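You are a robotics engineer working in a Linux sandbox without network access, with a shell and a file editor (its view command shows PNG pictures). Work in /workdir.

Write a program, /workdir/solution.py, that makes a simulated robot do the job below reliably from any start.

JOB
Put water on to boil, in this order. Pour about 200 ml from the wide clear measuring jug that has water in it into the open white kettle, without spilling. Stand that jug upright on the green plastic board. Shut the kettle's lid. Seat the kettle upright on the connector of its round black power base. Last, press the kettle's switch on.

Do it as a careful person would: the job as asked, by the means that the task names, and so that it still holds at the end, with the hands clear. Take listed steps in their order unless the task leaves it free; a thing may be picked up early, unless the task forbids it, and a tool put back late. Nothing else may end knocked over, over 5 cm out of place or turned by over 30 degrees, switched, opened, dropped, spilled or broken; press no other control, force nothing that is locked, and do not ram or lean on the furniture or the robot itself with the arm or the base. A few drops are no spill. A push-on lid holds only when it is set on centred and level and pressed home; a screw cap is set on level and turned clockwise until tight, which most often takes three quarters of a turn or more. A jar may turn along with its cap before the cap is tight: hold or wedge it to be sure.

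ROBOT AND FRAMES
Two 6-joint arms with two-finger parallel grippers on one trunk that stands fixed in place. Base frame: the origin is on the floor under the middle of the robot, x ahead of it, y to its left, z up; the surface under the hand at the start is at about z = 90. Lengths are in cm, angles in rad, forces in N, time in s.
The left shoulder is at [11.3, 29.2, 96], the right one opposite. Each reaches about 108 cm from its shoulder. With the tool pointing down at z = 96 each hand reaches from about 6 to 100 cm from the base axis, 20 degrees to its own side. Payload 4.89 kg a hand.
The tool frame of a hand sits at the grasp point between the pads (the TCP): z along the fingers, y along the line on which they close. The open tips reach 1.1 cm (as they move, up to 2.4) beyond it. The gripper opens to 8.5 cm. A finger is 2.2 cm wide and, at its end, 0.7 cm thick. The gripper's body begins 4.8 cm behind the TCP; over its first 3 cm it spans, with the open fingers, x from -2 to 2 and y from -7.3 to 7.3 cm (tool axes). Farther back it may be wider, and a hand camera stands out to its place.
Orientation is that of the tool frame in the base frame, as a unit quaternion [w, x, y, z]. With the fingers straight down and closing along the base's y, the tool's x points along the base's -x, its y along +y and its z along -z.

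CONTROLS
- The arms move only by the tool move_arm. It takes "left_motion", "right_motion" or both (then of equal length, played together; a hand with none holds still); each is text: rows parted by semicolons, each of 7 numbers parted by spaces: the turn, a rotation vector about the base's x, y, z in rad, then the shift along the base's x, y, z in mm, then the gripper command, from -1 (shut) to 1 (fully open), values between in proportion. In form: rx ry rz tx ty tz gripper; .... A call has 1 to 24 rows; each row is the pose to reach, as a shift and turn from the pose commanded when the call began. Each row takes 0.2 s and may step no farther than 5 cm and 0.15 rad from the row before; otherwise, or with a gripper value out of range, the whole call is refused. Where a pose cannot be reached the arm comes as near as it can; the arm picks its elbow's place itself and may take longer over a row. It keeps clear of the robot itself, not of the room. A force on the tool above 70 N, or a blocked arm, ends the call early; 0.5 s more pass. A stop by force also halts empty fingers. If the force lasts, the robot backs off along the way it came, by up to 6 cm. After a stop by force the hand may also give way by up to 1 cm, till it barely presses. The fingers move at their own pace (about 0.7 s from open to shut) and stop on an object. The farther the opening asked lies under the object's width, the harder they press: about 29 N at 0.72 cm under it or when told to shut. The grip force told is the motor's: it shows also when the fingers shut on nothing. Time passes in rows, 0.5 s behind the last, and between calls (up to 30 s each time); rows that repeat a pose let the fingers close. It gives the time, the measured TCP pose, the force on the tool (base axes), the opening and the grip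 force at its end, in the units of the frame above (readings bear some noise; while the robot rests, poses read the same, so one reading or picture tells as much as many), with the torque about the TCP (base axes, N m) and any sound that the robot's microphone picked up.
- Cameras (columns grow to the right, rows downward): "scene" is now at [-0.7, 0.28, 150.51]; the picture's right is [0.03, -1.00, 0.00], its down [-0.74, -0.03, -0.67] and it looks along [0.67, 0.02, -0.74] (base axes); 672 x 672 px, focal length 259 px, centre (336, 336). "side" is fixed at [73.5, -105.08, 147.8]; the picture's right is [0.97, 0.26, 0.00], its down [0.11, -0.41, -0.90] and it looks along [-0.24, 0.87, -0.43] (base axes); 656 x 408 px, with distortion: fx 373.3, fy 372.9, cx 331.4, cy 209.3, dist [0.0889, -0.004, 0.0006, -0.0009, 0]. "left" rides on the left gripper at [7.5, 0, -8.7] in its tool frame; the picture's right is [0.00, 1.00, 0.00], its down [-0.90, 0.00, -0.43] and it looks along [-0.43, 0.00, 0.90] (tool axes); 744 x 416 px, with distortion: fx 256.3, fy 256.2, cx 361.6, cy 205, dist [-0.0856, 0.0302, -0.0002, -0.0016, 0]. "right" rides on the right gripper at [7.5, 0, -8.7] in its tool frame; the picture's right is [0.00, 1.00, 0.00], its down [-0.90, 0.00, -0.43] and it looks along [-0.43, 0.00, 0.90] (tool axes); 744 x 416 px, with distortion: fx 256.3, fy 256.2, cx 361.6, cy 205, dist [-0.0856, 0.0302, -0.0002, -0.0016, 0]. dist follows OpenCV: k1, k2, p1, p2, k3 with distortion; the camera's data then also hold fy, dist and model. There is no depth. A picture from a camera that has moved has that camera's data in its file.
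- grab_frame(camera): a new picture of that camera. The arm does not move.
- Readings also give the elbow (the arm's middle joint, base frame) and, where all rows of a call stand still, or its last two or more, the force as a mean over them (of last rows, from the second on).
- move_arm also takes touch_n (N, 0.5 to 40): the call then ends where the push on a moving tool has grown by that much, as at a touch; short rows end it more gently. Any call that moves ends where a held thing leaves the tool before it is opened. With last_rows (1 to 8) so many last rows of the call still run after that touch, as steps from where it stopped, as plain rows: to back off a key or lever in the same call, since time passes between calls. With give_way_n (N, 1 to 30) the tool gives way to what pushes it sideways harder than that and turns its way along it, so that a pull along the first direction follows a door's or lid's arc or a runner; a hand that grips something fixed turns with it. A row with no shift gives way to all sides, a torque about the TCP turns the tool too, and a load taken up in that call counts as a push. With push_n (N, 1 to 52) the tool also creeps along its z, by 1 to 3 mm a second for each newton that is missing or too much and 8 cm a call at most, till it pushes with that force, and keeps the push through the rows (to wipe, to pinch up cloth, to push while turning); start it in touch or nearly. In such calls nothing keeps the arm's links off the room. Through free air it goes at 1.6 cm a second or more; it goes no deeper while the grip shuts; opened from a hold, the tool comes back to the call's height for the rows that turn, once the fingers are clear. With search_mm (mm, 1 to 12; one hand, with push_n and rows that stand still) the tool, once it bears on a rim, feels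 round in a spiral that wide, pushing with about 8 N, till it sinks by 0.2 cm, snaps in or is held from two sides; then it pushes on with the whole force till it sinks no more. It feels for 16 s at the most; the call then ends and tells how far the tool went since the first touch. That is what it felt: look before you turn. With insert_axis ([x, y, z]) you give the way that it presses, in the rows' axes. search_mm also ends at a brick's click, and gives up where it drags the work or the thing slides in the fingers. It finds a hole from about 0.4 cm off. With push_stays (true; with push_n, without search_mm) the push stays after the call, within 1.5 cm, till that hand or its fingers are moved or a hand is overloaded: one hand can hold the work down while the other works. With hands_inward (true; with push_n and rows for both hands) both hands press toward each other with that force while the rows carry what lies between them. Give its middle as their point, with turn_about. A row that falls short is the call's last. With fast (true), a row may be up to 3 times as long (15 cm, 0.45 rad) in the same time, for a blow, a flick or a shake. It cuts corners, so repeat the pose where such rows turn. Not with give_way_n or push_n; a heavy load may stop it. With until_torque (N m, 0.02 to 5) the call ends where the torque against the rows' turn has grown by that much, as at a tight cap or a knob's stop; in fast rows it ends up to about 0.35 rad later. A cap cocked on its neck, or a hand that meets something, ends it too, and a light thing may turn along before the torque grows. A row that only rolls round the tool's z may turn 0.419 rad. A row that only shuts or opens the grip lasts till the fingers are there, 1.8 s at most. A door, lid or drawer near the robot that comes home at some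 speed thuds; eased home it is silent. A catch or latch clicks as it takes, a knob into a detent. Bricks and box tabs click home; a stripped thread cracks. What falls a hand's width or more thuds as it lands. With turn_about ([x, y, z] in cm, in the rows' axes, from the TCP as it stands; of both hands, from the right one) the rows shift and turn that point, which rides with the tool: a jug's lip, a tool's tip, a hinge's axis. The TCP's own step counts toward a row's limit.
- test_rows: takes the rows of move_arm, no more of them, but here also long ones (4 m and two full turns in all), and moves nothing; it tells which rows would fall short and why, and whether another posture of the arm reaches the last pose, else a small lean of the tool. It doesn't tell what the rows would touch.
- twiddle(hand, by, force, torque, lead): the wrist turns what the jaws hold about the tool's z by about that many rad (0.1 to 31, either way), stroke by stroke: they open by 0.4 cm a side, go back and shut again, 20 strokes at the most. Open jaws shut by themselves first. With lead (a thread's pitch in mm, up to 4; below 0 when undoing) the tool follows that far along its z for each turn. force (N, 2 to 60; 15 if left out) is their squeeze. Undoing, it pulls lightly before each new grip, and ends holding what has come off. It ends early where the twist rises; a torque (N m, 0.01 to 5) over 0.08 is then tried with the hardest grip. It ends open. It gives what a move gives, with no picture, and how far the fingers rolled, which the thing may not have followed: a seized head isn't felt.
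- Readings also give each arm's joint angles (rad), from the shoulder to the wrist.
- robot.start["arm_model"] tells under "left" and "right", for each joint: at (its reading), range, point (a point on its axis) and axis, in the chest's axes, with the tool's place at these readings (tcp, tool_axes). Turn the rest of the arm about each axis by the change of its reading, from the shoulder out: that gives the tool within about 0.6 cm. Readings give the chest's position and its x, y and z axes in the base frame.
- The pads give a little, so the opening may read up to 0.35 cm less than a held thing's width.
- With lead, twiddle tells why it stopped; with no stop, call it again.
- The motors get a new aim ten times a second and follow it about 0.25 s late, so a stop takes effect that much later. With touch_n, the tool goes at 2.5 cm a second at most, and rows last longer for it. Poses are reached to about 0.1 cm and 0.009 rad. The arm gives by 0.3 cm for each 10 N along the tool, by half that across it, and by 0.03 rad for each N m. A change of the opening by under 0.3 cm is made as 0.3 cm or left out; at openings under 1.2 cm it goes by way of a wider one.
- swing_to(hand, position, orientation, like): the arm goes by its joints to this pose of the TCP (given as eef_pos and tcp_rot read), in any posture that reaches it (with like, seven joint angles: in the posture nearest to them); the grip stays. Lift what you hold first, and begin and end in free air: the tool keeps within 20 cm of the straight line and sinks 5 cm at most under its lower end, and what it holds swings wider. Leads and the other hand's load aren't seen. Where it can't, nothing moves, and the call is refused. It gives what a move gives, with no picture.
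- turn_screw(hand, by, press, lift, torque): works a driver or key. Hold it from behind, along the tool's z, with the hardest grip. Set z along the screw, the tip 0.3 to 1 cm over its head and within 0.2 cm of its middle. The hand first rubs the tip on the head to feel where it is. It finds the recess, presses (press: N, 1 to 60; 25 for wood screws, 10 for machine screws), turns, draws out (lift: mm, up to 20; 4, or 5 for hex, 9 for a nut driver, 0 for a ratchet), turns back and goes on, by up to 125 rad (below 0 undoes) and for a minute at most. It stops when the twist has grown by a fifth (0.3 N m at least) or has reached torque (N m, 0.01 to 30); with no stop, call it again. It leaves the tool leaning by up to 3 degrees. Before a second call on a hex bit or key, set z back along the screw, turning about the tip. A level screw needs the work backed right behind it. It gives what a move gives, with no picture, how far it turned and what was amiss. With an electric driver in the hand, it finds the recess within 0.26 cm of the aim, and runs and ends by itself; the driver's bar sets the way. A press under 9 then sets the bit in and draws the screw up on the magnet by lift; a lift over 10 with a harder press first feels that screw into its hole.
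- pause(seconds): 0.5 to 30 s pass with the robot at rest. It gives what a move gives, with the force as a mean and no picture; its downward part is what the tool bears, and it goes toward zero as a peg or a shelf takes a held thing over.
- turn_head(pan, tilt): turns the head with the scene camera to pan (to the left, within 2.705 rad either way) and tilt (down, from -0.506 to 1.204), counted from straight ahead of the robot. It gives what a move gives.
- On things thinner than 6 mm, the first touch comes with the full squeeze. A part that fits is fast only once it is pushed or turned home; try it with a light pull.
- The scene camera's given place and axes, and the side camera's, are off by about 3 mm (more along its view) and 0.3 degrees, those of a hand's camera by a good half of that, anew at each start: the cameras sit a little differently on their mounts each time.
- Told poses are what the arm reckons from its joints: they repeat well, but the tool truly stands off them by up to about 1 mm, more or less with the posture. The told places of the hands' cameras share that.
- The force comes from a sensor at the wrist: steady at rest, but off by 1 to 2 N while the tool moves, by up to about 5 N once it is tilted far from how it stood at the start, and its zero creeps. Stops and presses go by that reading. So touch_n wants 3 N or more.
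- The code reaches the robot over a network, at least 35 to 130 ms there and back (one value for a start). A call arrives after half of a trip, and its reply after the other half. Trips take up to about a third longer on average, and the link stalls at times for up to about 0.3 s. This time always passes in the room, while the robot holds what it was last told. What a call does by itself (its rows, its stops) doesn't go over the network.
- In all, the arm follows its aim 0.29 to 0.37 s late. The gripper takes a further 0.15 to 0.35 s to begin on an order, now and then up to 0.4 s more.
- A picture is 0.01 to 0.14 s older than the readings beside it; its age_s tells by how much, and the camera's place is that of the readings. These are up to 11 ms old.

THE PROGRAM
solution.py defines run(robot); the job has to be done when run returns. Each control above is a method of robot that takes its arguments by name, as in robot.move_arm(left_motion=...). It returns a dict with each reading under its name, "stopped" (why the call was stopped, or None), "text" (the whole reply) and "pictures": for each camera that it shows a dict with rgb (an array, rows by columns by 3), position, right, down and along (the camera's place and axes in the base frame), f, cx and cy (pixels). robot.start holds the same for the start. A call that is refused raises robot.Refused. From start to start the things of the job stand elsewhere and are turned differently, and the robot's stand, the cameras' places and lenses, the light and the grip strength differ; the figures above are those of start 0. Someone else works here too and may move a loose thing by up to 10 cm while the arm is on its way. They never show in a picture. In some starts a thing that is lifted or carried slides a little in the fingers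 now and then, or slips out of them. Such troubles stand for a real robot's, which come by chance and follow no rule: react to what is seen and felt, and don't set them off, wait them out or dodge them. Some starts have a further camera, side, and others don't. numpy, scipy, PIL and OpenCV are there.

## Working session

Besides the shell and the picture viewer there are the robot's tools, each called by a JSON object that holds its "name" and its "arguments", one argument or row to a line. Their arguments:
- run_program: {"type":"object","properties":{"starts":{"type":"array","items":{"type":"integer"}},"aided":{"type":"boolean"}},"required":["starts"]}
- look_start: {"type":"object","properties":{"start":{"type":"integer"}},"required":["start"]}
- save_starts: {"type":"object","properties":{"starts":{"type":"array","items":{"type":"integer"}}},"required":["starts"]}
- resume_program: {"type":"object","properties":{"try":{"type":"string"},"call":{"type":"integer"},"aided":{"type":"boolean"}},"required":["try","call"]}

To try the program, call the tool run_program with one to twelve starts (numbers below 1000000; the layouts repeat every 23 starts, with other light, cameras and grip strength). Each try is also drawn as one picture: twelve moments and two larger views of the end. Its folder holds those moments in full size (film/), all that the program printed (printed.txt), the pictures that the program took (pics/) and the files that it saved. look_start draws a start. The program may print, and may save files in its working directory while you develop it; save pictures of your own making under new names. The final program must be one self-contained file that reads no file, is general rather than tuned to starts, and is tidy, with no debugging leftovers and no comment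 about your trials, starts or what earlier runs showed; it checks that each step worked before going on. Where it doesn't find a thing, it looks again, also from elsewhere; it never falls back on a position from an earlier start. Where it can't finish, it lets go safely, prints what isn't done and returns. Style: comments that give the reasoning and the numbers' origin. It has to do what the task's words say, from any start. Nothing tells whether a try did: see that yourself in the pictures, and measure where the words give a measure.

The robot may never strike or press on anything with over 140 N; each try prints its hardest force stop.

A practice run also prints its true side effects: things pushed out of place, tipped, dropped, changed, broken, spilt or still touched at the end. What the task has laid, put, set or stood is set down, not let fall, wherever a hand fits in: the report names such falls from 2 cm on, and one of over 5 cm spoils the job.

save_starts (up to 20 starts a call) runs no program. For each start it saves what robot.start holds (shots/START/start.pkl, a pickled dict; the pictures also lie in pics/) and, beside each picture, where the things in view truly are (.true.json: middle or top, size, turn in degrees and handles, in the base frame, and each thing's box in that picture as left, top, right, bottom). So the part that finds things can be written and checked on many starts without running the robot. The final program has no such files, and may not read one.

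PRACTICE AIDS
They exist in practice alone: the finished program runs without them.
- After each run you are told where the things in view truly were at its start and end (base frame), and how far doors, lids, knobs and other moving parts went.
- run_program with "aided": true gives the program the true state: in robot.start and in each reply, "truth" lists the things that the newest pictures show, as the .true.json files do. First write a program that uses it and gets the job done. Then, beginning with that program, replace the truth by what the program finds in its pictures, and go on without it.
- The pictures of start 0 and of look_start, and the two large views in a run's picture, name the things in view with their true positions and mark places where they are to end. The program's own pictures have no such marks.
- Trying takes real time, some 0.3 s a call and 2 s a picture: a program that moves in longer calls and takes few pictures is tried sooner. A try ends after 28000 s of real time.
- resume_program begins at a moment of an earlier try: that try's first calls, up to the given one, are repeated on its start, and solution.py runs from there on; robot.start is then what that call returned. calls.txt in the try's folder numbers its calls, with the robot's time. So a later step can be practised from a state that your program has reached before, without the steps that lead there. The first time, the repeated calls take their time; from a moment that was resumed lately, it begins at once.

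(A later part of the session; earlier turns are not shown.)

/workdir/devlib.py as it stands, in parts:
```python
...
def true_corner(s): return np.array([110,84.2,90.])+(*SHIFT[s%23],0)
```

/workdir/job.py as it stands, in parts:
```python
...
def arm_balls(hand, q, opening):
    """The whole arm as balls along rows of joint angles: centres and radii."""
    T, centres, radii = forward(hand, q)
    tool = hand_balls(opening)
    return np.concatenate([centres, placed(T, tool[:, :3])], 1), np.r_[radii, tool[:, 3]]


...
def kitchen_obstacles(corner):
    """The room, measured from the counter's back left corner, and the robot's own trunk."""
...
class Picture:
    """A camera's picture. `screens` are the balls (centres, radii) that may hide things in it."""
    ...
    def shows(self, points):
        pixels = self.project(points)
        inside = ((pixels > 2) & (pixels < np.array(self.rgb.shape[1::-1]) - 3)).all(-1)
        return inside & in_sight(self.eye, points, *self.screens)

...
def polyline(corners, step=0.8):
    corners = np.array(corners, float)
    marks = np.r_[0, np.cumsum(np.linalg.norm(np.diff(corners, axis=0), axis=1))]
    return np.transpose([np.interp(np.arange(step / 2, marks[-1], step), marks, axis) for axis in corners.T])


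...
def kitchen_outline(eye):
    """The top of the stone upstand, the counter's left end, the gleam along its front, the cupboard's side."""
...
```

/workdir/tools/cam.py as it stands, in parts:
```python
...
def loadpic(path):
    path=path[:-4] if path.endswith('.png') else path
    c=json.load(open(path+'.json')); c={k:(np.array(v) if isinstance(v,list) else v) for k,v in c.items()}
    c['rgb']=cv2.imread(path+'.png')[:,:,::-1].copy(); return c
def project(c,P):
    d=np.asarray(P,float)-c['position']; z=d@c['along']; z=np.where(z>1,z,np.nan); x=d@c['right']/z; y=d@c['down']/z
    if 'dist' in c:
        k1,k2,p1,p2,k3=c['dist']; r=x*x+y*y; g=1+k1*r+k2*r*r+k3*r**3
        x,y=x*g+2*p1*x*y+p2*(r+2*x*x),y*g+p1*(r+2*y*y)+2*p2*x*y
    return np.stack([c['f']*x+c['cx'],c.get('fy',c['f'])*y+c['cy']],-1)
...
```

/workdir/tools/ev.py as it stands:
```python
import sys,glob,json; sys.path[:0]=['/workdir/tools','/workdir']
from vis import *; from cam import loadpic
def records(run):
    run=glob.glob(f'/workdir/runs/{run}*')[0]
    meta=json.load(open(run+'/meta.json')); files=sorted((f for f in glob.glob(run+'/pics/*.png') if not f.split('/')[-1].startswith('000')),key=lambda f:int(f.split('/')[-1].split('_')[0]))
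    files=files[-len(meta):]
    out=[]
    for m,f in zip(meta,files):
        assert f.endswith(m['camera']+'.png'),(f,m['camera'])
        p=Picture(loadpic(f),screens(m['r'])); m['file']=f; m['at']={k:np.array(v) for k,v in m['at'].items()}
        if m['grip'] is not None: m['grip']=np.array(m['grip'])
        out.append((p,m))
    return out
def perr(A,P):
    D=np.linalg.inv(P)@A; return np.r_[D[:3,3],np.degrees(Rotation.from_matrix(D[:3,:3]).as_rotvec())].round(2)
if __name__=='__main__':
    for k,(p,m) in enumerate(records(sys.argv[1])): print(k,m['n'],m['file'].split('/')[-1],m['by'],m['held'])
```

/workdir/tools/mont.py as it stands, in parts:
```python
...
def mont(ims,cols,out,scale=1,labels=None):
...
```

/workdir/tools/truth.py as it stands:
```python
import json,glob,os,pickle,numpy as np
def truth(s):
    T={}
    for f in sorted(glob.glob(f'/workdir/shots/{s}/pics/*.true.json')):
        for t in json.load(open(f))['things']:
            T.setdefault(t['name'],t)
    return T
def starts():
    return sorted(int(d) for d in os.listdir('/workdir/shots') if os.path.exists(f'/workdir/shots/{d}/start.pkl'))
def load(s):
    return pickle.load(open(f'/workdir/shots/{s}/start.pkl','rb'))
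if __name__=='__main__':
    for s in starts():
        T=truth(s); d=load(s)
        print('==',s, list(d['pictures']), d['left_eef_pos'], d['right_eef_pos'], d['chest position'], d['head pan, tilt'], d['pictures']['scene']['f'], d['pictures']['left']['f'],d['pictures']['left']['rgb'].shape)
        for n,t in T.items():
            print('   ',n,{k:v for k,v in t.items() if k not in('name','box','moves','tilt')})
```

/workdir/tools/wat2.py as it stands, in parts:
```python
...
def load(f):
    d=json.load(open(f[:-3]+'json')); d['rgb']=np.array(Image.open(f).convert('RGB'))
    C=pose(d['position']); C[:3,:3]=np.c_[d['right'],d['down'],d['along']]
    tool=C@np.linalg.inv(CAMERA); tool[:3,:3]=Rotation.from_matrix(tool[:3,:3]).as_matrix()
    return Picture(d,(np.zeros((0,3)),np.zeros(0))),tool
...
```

```bash
cd /workdir && sed -n 18,36p runs/026_start51/printed.txt | cut -c1-260; grep -A1 "FELL" runs/026_start51/printed.txt | cut -c 200-1200;  python3 tools/ev.py 026_start21 | sed -n 8,16p; python3 tools/ev.py 026_start51 | sed -n 8,22p
```

```text
[30] t=115.7   hold [33.5  1.7 94.1] y-103 t0.6 err [-0.14  0.24  0.21] [-0.2  0.6  0.3] grip [ 7.64 12.61] 65.1 2.11
[31] t=115.7   spot kettle carry/watch 2 [43.7 25.1 90. ] y-36 t0.0 err [-0.09 -0.38  0.  ] [0.  0.  0.8] ev 33
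[33] t=122.2   hold [26.5  9.2 94. ] y-57 t0.3 err [-0.03  0.28  0.13] [0.2 0.1 0.4] grip [ 7.57 12.62] 65.0 2.11
[34] t=122.2   spot kettle carry/watch 2 [43.9 25.2 90. ] y-37 t0.0 err [ 0.03 -0.18  0.  ] [ 0.   0.  -0.2] ev 36
[36] t=130.3   hold [21.  19.7 94. ] y-6 t0.2 err [-0.02  0.2   0.17] [0.1 0.2 0.8] grip [ 7.51 12.64] 65.1 2.11
[37] t=130.3   spot kettle carry/watch 2 NONE
   [38] t=137.1 stopped in row 12 (left hand): the force on the tool passed its limit  [] [28.86, 35.31, 108.86] [6.5, -0.5, 1.3]
Going on from a new look: the arm has stopped short with the jug.
[38] t=137.1 carry to the kettle [ 32.62  43.42 106.4 ] 122 route 19 z 106.0
   [39] FELL SHORT left [-0.79 -0.56  2.11  1.18  1.42  0.37] [ 30.29  42.1  106.78] goal [ 29.81  41.72 106.64] [[-0.8  -0.56  2.12  1.15  1.41  0.36]] | ['right_eef_pos: [42.04, -73.24, 130.31]', 'right_tcp_rot: [-0.001, 0.479, 0.878, -0.004]', 'right_contac
Going on from a new look: the arm has stopped short with the jug.
[39] t=140.7 carry to the kettle [ 32.62  43.42 106.4 ] 122 route 14 z 106.0
[41] t=143.9   hold [30.6 40.6 93.6] y97 t7.1 err [-1.43 -0.01  0.23] [-2.7  5.5 -0.7] grip [ 8.06 12.86] 58.0 2.18
Going on from a new look: the jug has slid in the fingers.
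[41] t=143.9 carry to the kettle [ 36.27  45.26 106.4 ] 111 route 10 z 106.0
[43] t=148.8   hold [32.5 42.9 95.7] y104 t2.8 err [-0.51  0.2   0.09] [ 1.2  2.2 -0.3] grip [ 8.   12.42] 53.9 2.18
Going on from a new look: the jug has slid in the fingers.
[43] t=148.8 carry to the kettle [ 36.27  45.26 106.4 ] 111 route 8 z 106.0
[45] t=153.5   hold [ 36.3  45.5 106.7] y111 t31.6 err [-0.01 -0.02  0.13] [-0.  -0.2  0.3] grip [ 7.95 12.07] 51.9 2.18
right_tcp_rot: [-0.001, 0.479, 0.878, -0.004]', 'right_contact_force: [-0.2, -0.2, 0.0]', 'right_torque: [0.03, -0.02, -0.01]', 'right_gripper_width: 8.5', 'right_grasp_force: 0.1', 'right_joint angles: [-0.995, 0.0, 0.0, 1.15, 1.152, 1.58, 0.003]', 'right_elbow: [6.6, -41.6, 138.5]', "left joints allow a turn about the tool's z of: [3.316, -2.618]", 'the left upper arm leant on something, up to 21 N', 'chest position: [0.02, 0.01, 96.01]', 'chest axes: [[1.0, 0.0, -0.0001], [0.0, 1.0, 0.0], [0.0001, 0.0, 1.0]]', 'head pan, tilt: [-0.145, 0.642]', 'hardest press of base, trunk or arm so far: 68 N', 'stops so far: 1, the hardest at 75 N']

7 23 031_left.png ['attempt', 'pour', 'measure_water', 'check_hold'] the jug
8 26 036_left.png ['attempt', 'pour', 'carry', 'check_hold'] the jug
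9 27 037_scene.png ['run', 'attempt', 'pour', 'carry'] the jug
10 29 040_left.png ['attempt', 'pour', 'carry', 'check_hold'] the jug
11 30 041_scene.png ['run', 'attempt', 'pour', 'carry'] the jug
12 32 043_left.png ['attempt', 'pour', 'carry', 'check_hold'] the jug
13 34 046_left.png ['fetch', 'set_down', 'carry', 'check_hold'] the jug
14 40 053_left.png ['pour', 'fetch', 'stand_down', 'lower'] None
15 42 056_left.png ['pour', 'fetch', 'look_closely', 'look_from'] None
7 24 032_left.png ['attempt', 'pour', 'measure_water', 'check_hold'] the jug
8 27 037_left.png ['attempt', 'pour', 'carry', 'check_hold'] the jug
9 28 038_scene.png ['run', 'attempt', 'pour', 'carry'] the jug
10 30 040_left.png ['attempt', 'pour', 'carry', 'check_hold'] the jug
11 31 042_scene.png ['run', 'attempt', 'pour', 'carry'] the jug
12 33 044_left.png ['attempt', 'pour', 'carry', 'check_hold'] the jug
13 34 045_scene.png ['run', 'attempt', 'pour', 'carry'] the jug
14 36 048_left.png ['attempt', 'pour', 'carry', 'check_hold'] the jug
15 37 049_scene.png ['run', 'attempt', 'pour', 'carry'] the jug
16 41 054_left.png ['attempt', 'pour', 'carry', 'check_hold'] the jug
17 43 057_left.png ['attempt', 'pour', 'carry', 'check_hold'] the jug
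18 45 059_left.png ['attempt', 'pour', 'carry', 'check_hold'] the jug
19 46 060_scene.png ['run', 'attempt', 'pour', 'carry'] the jug
20 48 062_scene.png ['run', 'attempt', 'pour', 'tip_out'] the jug
21 49 063_left.png ['attempt', 'pour', 'tip_out', 'check_hold'] the jug
```

```bash
cd /workdir && cat > /tmp/a.py <<'EOF'
import sys,json; sys.path[:0]=['/workdir','/workdir/tools']
from devlib import *
for run,ns in (('026_start59',(95,115,120,125)),('026_start47',(89,111,116,121))):
    M=json.load(open(f'/workdir/runs/{run}/meta.json')); s=int(run.split('start')[1])
    print(run,'corner',np.round(M[-1]['corner'],2),true_corner(s))
    for m in M:
        if m['n'] in ns:
            q=np.delete(m['r']['left_joint angles'],2); c,r=arm_balls('left',q[None],4.5); c=c[0]
            for cn in (np.array(m['corner']),true_corner(s)):
                d=np.array([f(c[4:])-r[4:] for f in kitchen_obstacles(cn)]); i=np.unravel_index(d.argmin(),d.shape)
                print(m['n'],q,m['r']['left_eef_pos'],'obst',i[0],'ball',i[1]+4,c[i[1]+4],d.min().round(1))
EOF
python3 /tmp/a.py; python3 tools/ev.py 026_start59 | tail -4; ls runs/026_start59/film
```

```text
026_start59 corner [112.26  85.54  90.  ] [110.5  84.2  90. ]
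95 [0.14 0.85 0.54 1.69 1.61 0.14] [90.58, 17.56, 110.88] obst 9 ball 31 [ 82.84  17.47 135.86] 5.2
95 [0.14 0.85 0.54 1.69 1.61 0.14] [90.58, 17.56, 110.88] obst 9 ball 31 [ 82.84  17.47 135.86] 4.2
115 [0.17 0.89 0.46 1.63 1.68 0.34] [90.33, 16.21, 111.2] obst 9 ball 23 [ 75.99  29.06 131.51] 5.7
115 [0.17 0.89 0.46 1.63 1.68 0.34] [90.33, 16.21, 111.2] obst 9 ball 23 [ 75.99  29.06 131.51] 5.3
120 [0.18 0.86 0.38 1.52 1.67 0.34] [88.08, 15.74, 115.75] obst 9 ball 24 [ 74.48  30.72 136.25] 2.2
120 [0.18 0.86 0.38 1.52 1.67 0.34] [88.08, 15.74, 115.75] obst 9 ball 24 [ 74.48  30.72 136.25] 1.2
125 [-0.11  0.7   1.08  2.07  1.13  0.63] [89.81, 27.6, 102.24] obst 6 ball 31 [ 81.78  37.89 124.97] 1.7
125 [-0.11  0.7   1.08  2.07  1.13  0.63] [89.81, 27.6, 102.24] obst 13 ball 34 [ 84.92  33.89 116.13] -0.5
026_start47 corner [112.15  85.18  90.  ] [110.   84.2  90. ]
89 [0.21 0.91 0.43 1.63 1.64 0.21] [89.69, 11.72, 110.75] obst 9 ball 24 [ 76.36  27.97 131.06] 6.1
89 [0.21 0.91 0.43 1.63 1.64 0.21] [89.69, 11.72, 110.75] obst 9 ball 23 [ 75.93  26.01 131.06] 5.8
111 [0.21 0.91 0.43 1.62 1.63 0.2 ] [89.68, 11.78, 110.71] obst 9 ball 23 [ 75.96  26.15 131.06] 6.1
111 [0.21 0.91 0.43 1.62 1.63 0.2 ] [89.68, 11.78, 110.71] obst 9 ball 23 [ 75.96  26.15 131.06] 5.8
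116 [0.22 0.86 0.38 1.53 1.64 0.21] [87.11, 11.87, 116.18] obst 9 ball 24 [ 73.88  28.29 136.53] 2.3
116 [0.22 0.86 0.38 1.53 1.64 0.21] [87.11, 11.87, 116.18] obst 9 ball 24 [ 73.88  28.29 136.53] 1.0
121 [ 0.01  0.8   0.87  1.94  1.35 -0.65] [91.19, 22.28, 101.31] obst 8 ball 40 [ 92.12  27.28 108.42] 2.1
121 [ 0.01  0.8   0.87  1.94  1.35 -0.65] [91.19, 22.28, 101.31] obst 8 ball 40 [ 92.12  27.28 108.42] 1.0
48 113 136_left.png ['attempt', 'seat_kettle', 'carry', 'check_hold'] the kettle
49 115 138_left.png ['attempt', 'seat_kettle', 'carry', 'check_hold'] the kettle
50 120 143_left.png ['run', 'attempt', 'seat_kettle', 'lower'] None
51 125 149_left.png ['run', 'attempt', 'press_switch', 'begin_poke'] None
00_0s.png
01_35s.png
02_72s.png
03_92s.png
04_112s.png
05_119s.png
06_158s.png
07_183s.png
08_213s.png
09_246s.png
10_290s.png
11_339s.png
```

```bash
cd /workdir && cat > /tmp/a.py <<'EOF'
import sys,json,glob; sys.path[:0]=['/workdir','/workdir/tools']
from devlib import *
for run in sorted(glob.glob('/workdir/runs/02[026]_*')):
    M=json.load(open(f'{run}/meta.json')); s=int(run.split('start')[1])
    print(run[-11:],(np.array(M[-1]['corner'])-true_corner(s))[:2],end='; ')
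EOF
python3 /tmp/a.py; echo; cat tools/vis.py | head -40; ls shots | tr '\n' ' '; ls runs/026_start47/pics | head -8
```

```text
/020_start0 [-0.2   0.07]; 020_start11 [-0.2  -0.05]; 020_start13 [-0.05  0.14]; /020_start6 [-0.62 -0.05]; 022_start10 [1.58 1.31]; 022_start21 [-0.07  0.21]; 022_start22 [-0.22  0.72]; /022_start4 [0.17 1.04]; 026_start21 [-0.07  0.21]; 026_start46 [ 0.04 -0.28]; 026_start47 [2.15 0.98]; 026_start48 [0.71 0.65]; 026_start49 [-0.22 -0.03]; 026_start50 [-0.64  0.06]; 026_start51 [ 0.14 -0.45]; 026_start52 [0.02 0.15]; 026_start55 [2.87 0.49]; 026_start56 [-1.12 -0.34]; 026_start57 [-0.02 -0.3 ]; 026_start59 [1.76 1.34]; 
import sys,time; sys.path[:0]=['/workdir/tools','/workdir']
from truth import *; from devlib import *; from mont import *
from functools import partial
def screens(d):
    c=[];r=[]
    for h in ('left','right'):
        a,b=arm_balls(h,np.delete(d[h+'_joint angles'],2)[None],d[h+'_gripper_width']); c.append(a[0]); r.append(b)
    return np.vstack(c),np.concatenate(r)
def pics(s,names=('scene','left','right')):
    d=load(s); return [Picture(d['pictures'][n],screens(d)) for n in names]
def draw(p,outline,T,size=90,k=3,centre=(0,0,10),gamma=1):
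    rows=outline(point(np.linalg.inv(T),p.eye)); P=placed(T,rows[:,:3]); ok=p.shows(P); uv=p.project(P); c=np.round(np.clip(p.project(point(T,centre)),0,744))
    M=np.array([[k,0,k*(size-c[0])],[0,k,k*(size-c[1])]],float)
    im=cv2.warpAffine((255*(p.rgb[:,:,::-1]/255)**gamma).astype(np.uint8),M,(2*size*k,2*size*k),flags=cv2.INTER_CUBIC)
    for (u,v),o,r in zip(uv,ok,rows):
        if o: cv2.circle(im,(int(round(k*(u-c[0]+size))),int(round(k*(v-c[1]+size)))),1,{1:(0,0,255),-1:(0,255,0),0:(0,255,255),2:(255,0,255)}[int(r[6])],-1)
    return im
def err(T,P): return np.round(np.r_[T[:2,3]-P[:2,3],np.degrees(wrap(yaw_of(T)-yaw_of(P)))],2)
if __name__=='__main__':
    names=sys.argv[1].split(','); ims=[];lab=[]
    for s in (list(map(int,sys.argv[2:])) or starts()):
        P=pics(s,names); T=truth(s); o=[]; t=time.time()
        for n,ol in (('measuring jug',jug_outline),('kettle',partial(kettle_outline,lid_angle=LID_OPEN))):
            F,r=find_vessel(ol,(32,-28),(64,68),90,P); o+=[err(F,true_pose(T,n)),round(r,2)]
            ims.append(draw(P[-1 if n!='kettle' or len(P)<3 else 1],ol,F,80,2)); lab.append(s)
        print(s,*o,round(time.time()-t,1),flush=True)
    mont(ims[:20],4,'/workdir/viz/m1.png',1,lab)
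0 1 10 11 13 14 15 16 17 18 19 2 20 21 22 23 24 25 26 27 28 29 3 32 33 34 36 37 38 39 4 6 9 000_left.json
000_left.png
000_right.json
000_right.png
000_scene.json
000_scene.png
000_side.json
000_side.png
```

```bash
cd /workdir && cat > tools/corner.py <<'EOF'
from vis import *
from cam import loadpic
import glob
ims=[]
for run in sys.argv[1:]:
    s=int(run.split('start')[1]); m=json.load(open(f'/workdir/runs/{run}/meta.json'))[0]
    d=loadpic(f'/workdir/runs/{run}/pics/000_scene.png'); p=Picture(d,(np.zeros((0,3)),np.zeros(0)))
    im=cv2.resize((255*(p.rgb[:,:,::-1]/255)**.7).astype(np.uint8),None,fx=2,fy=2,interpolation=cv2.INTER_CUBIC)
    for c,col in ((true_corner(s),(0,255,0)),(np.array(m['corner']),(0,0,255))):
        for u,v in p.project(kitchen_outline(None)[:,:3]+c): cv2.circle(im,(int(2*u+.5),int(2*v+.5)),1,col,-1)
    ims.append(im[100:1000,:1100])
mont(ims,2,'/workdir/viz/m1.png',.9,sys.argv[1:])
EOF
cd tools; sed -i '1i import json' corner.py; python3 corner.py 026_start47 026_start55
```

```text
(no output)
```

View /workdir/viz/m1.png

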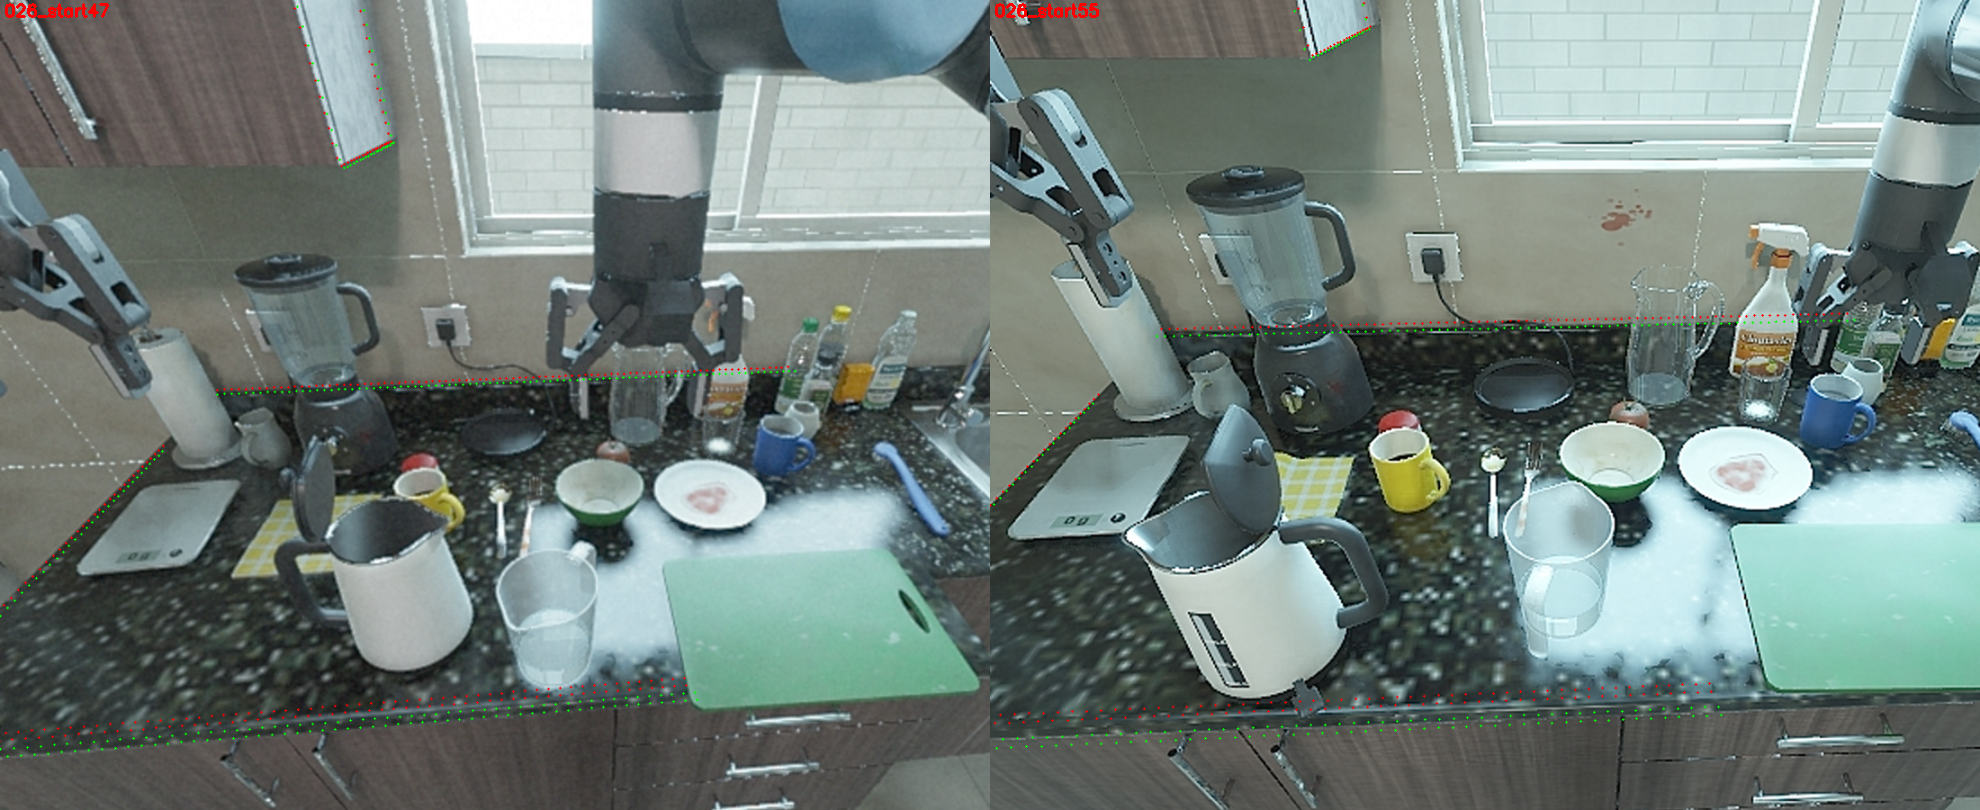

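```bash
cd /workdir/tools && cat > corner2.py <<'EOF'
from vis import *
from cam import loadpic
ims=[]
for run in sys.argv[1:]:
  for cam in ('left','right'):
    s=int(run.split('start')[1])
    d=loadpic(f'/workdir/runs/{run}/pics/000_{cam}.png'); p=Picture(d,(np.zeros((0,3)),np.zeros(0)))
    im=(255*(p.rgb[:,:,::-1]/255)**.7).astype(np.uint8).copy()
    P=np.vstack([polyline([(-77,0,-1),(-77,-150,-1)],4),polyline([(-77,0,0),(0,0,0)],4),polyline([(-1,0,7.7),(-1,-150,7.7)],4)])+true_corner(s)
    for u,v in p.project(P[p.shows(P)]): cv2.circle(im,(int(u+.5),int(v+.5)),1,(0,0,255),-1)
    ims.append(im)
mont(ims,2,'/workdir/viz/m1.png',1.2,[a for a in sys.argv[1:] for _ in (0,1)])
EOF
python3 corner2.py 026_start47 026_start48 026_start50
```

```text
(no output)
```

View /workdir/viz/m1.png

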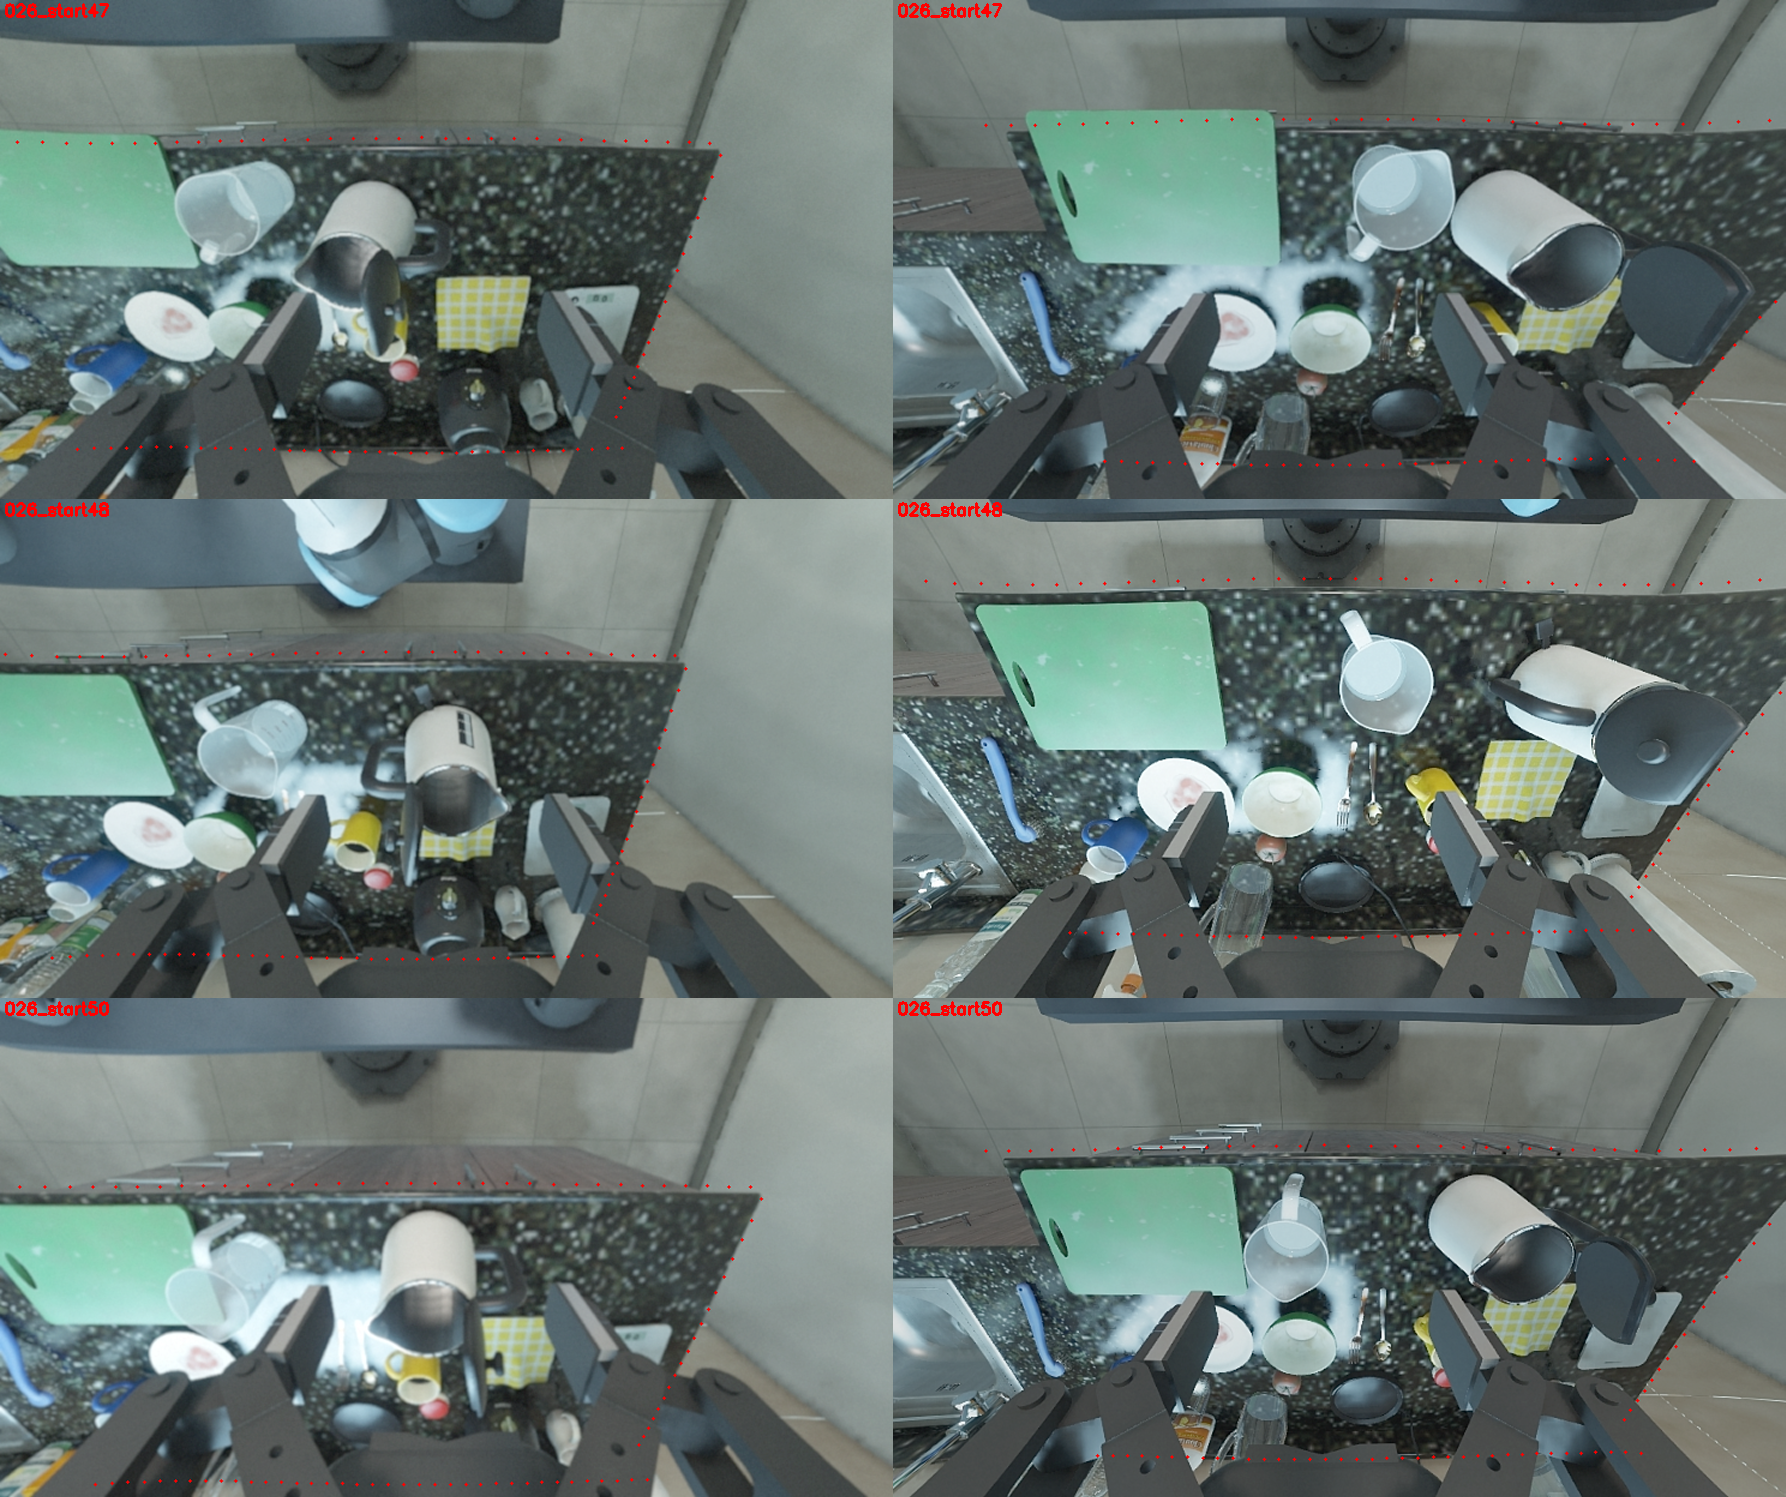

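```bash
cd /workdir; ls; ls tools src runs; wc -l src/*.py job.py; cat build.sh; cat devjob.py
```

```text
__pycache__
build.sh
dev.py
devjob.py
devlib.py
exp1.py
exp_scale.py
job.py
pics
runs
shots
solution.py
solution_021.py
src
src_021
src_old
start0
tools
viz
runs:
003_start0
004_start0
005_start6
006_start0
007_start0
008_start0
009_start0
010_start0
010_start1
010_start2
010_start3
011_start3
012_start3
013_start3
014_start3
015_start3
016_start0
016_start13
016_start6
017_start11
017_start13
017_start14
017_start28
018_start13
019_start13
020_start0
020_start11
020_start13
020_start6
021_start10
021_start15
021_start16
021_start17
021_start18
021_start19
021_start20
021_start21
021_start22
021_start25
021_start4
021_start9
022_start10
022_start21
022_start22
022_start4
023_start21
024_start0
025_start0
026_start21
026_start46
026_start47
026_start48
026_start49
026_start50
026_start51
026_start52
026_start55
026_start56
026_start57
026_start59

src:
a_geometry.py
b_arm.py
c_things.py
d_vision.py
e_plans.py
f_water.py
g_job.py
h_steps.py

tools:
blk.py
calib.py
cam.py
corner.py
corner2.py
cup.py
cup2.py
diag.py
ev.py
guard.py
guard2.py
guard3.py
guard4.py
heldrate.py
kin.py
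maps.py
maps2.py
mock.py
mockjob.py
mockside.py
mont.py
planstat.py
pm.py
scale.py
slid.py
sub.py
t1.py
truth.py
vis.py
vis2.py
wat.py
wat2.py
wat3.py
weigh.py
yawtest.py
   138 src/a_geometry.py
   246 src/b_arm.py
    56 src/c_things.py
   299 src/d_vision.py
   258 src/e_plans.py
    56 src/f_water.py
   380 src/g_job.py
   235 src/h_steps.py
  1668 job.py
  3336 total
#!/bin/bash
cd /workdir; cat src/[a-z]_*.py > job.py
"""Development wrapper: logs calls, sightings against the truth, and saves what each picture truly shows."""
from devlib import *
import job as J, json, re, traceback
class DLink(Link):
    def __init__(s,robot):
        super().__init__(robot); s.T={}; s.note(robot.start); s.n=0; s.log=[]
    def note(s,r):
        for t in r.get('truth') or []: s.T[t['name']]=t
    def call(s,name,**kw):
        r=super().call(name,**kw); s.note(r); s.n+=1
        h=[l for l in r['text'].splitlines() if l.startswith('heard')]
        if r['stopped'] or h:
            hand='right' if 'right_motion' in kw else 'left'
            print(f'   [{s.n}] t={s.reply["time"]}',str(r['stopped'])[:70],h,s.reply[hand+'_eef_pos'],s.reply[hand+'_contact_force'])
        return r
_follow=Arm.follow
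def follow(s,path,*a,**k):
    ok=_follow(s,path,*a,**k)
    if not ok and not s.link.reply['stopped']: print(f'   [{s.link.n}] FELL SHORT',s.hand,s.joints,s.pose[:3,3],'goal',path[-1][:3,3],inverse(s.hand,path[-1]),'|',s.link.reply['text'].splitlines()[9:])
    return ok
Arm.follow=follow
NAMES={JUG:'measuring jug',KETTLE:'kettle',BOARD:'plastic board',BASE:'kettle base'}
def perr(A,P):
    D=np.linalg.inv(P)@A; return f'{D[:3,3]} {np.degrees(Rotation.from_matrix(D[:3,:3]).as_rotvec()).round(1)}'
def callers(): return [f.name for f in traceback.extract_stack() if f.filename.endswith('/job.py')]
class DJob(Job):
    def __init__(s,robot):
        super().__init__(robot); s.link=DLink(robot); s.left.link=s.right.link=s.link; s.meta=[]
    def say(s,*a): print(f'[{s.link.n}] t={s.link.reply["time"]}',*a,flush=True)
    def terr(s,v,at=None):
        at=s.at[v] if at is None else at
        o=f'{at[:3,3].round(1)} y{np.degrees(yaw_of(at)):.0f} t{np.degrees(tilt_of(at)):.1f}'
        if NAMES[v] not in s.link.T: return o
        if v in (BOARD,BASE): return o+f' err {at[:2,3]-s.link.T[NAMES[v]]["centre"][:2]}'
        return o+f' err {perr(at,true_pose(s.link.T,NAMES[v]))}'
    def look(s,c):
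        p=super().look(c); r=s.link.reply
        s.meta.append(dict(n=s.link.n,camera=c,by=callers()[-4:],T=dict(s.link.T),corner=None if s.corner is None else s.corner.tolist(),water=(s.filled,s.water),held=s.held and s.held.name,holder=s.holder and s.holder.hand,lid=s.lid_angle,
            at={v.name:a.tolist() for v,a in s.at.items()},grip=None if s.grip is None else s.grip.tolist(),
            r={k:r[k] for k in r if k.endswith(('joint angles','gripper_width','eef_pos','tcp_rot','contact_force')) or k=='time'}))
        json.dump(s.meta,open('meta.json','w')); return p
    def spot(s,thing,pictures,anywhere=False):
        at=super().spot(thing,pictures,anywhere)
        s.say('  spot',thing.name[4:],'/'.join(callers()[-2:]),len(pictures),'NONE' if at is None else f'{s.terr(thing,at)} ev {evidence(s.outline(thing),at,pictures,thing.channel,CLUTTER):.0f}')
        return at
    def check_hold(s):
        r=super().check_hold(); s.say('  hold',s.terr(s.held),'grip',s.grip[[0,2],3],round(np.degrees(np.arcsin(-s.grip[2,2])),1),s.holder.read('gripper_width')); return r
    def measure_water(s):
        v=super().measure_water(); s.say('water',v); return v
    def take(s,v,arm,g):
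        s.say('take',arm.hand,v.name,round(np.degrees(np.arcsin(-g[2,2]))),'cam',np.sign(g[2,0])); super().take(v,arm,g)
    def carry(s,route,onto=None):
        s.say('carry to',onto and onto.name,route[-1][:3,3],round(np.degrees(yaw_of(route[-1]))),'route',len(route),'z',route[:,2,3].max().round()); super().carry(route,onto)
    def stand_down(s):
        s.say('stand down',s.terr(s.held)); super().stand_down(); s.say('stood down',not s.held)
    def let_go(s,arm):
        if s.held: s.say('let go',s.terr(s.held),arm.read('contact_force'))
        super().let_go(arm)
    def begin_poke(s,*a):
        arm,path=super().begin_poke(*a); s.say('poke',arm.hand,'z',path[0][:3,2],'x',path[0][:3,0]); return arm,path
    def attempt(s,step):
        s.say('=====',step.__name__); return super().attempt(step)
    def look_from(s,arm,*a):
        r=super().look_from(arm,*a)
        if not r: s.say('NO VIEW',arm.hand,callers()[-2:])
        return r
def run(robot):
    J.Job=DJob; t=time.process_time(); print('wall',time.strftime('%T'))
    try: J.run(robot)
    except Exception: traceback.print_exc(file=sys.stdout)
    print('cpu',round(time.process_time()-t),'wall',time.strftime('%T'))
def restore(robot,run,n):
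    import glob
    run=glob.glob(f'/workdir/runs/{run}*')[0]; s=int(run.split('start')[-1]); m=[m for m in json.load(open(run+'/meta.json')) if m['n']<=n][-1]
    j=DJob(robot); j.link.T={**m['T'],**j.link.T}; V={v.name:v for v in NAMES}
    j.at={V[k]:np.array(a) for k,a in m['at'].items()}; j.lid_angle=m['lid']; j.corner=np.array(m['corner'])
    j.filled,j.water=m['water']; j.link.n=n
    if m['held']:
        j.held=V[m['held']]; j.holder=getattr(j,m['holder']); j.grip=j.taken=np.array(m['grip']); j.holder.opening=0
    return j
```

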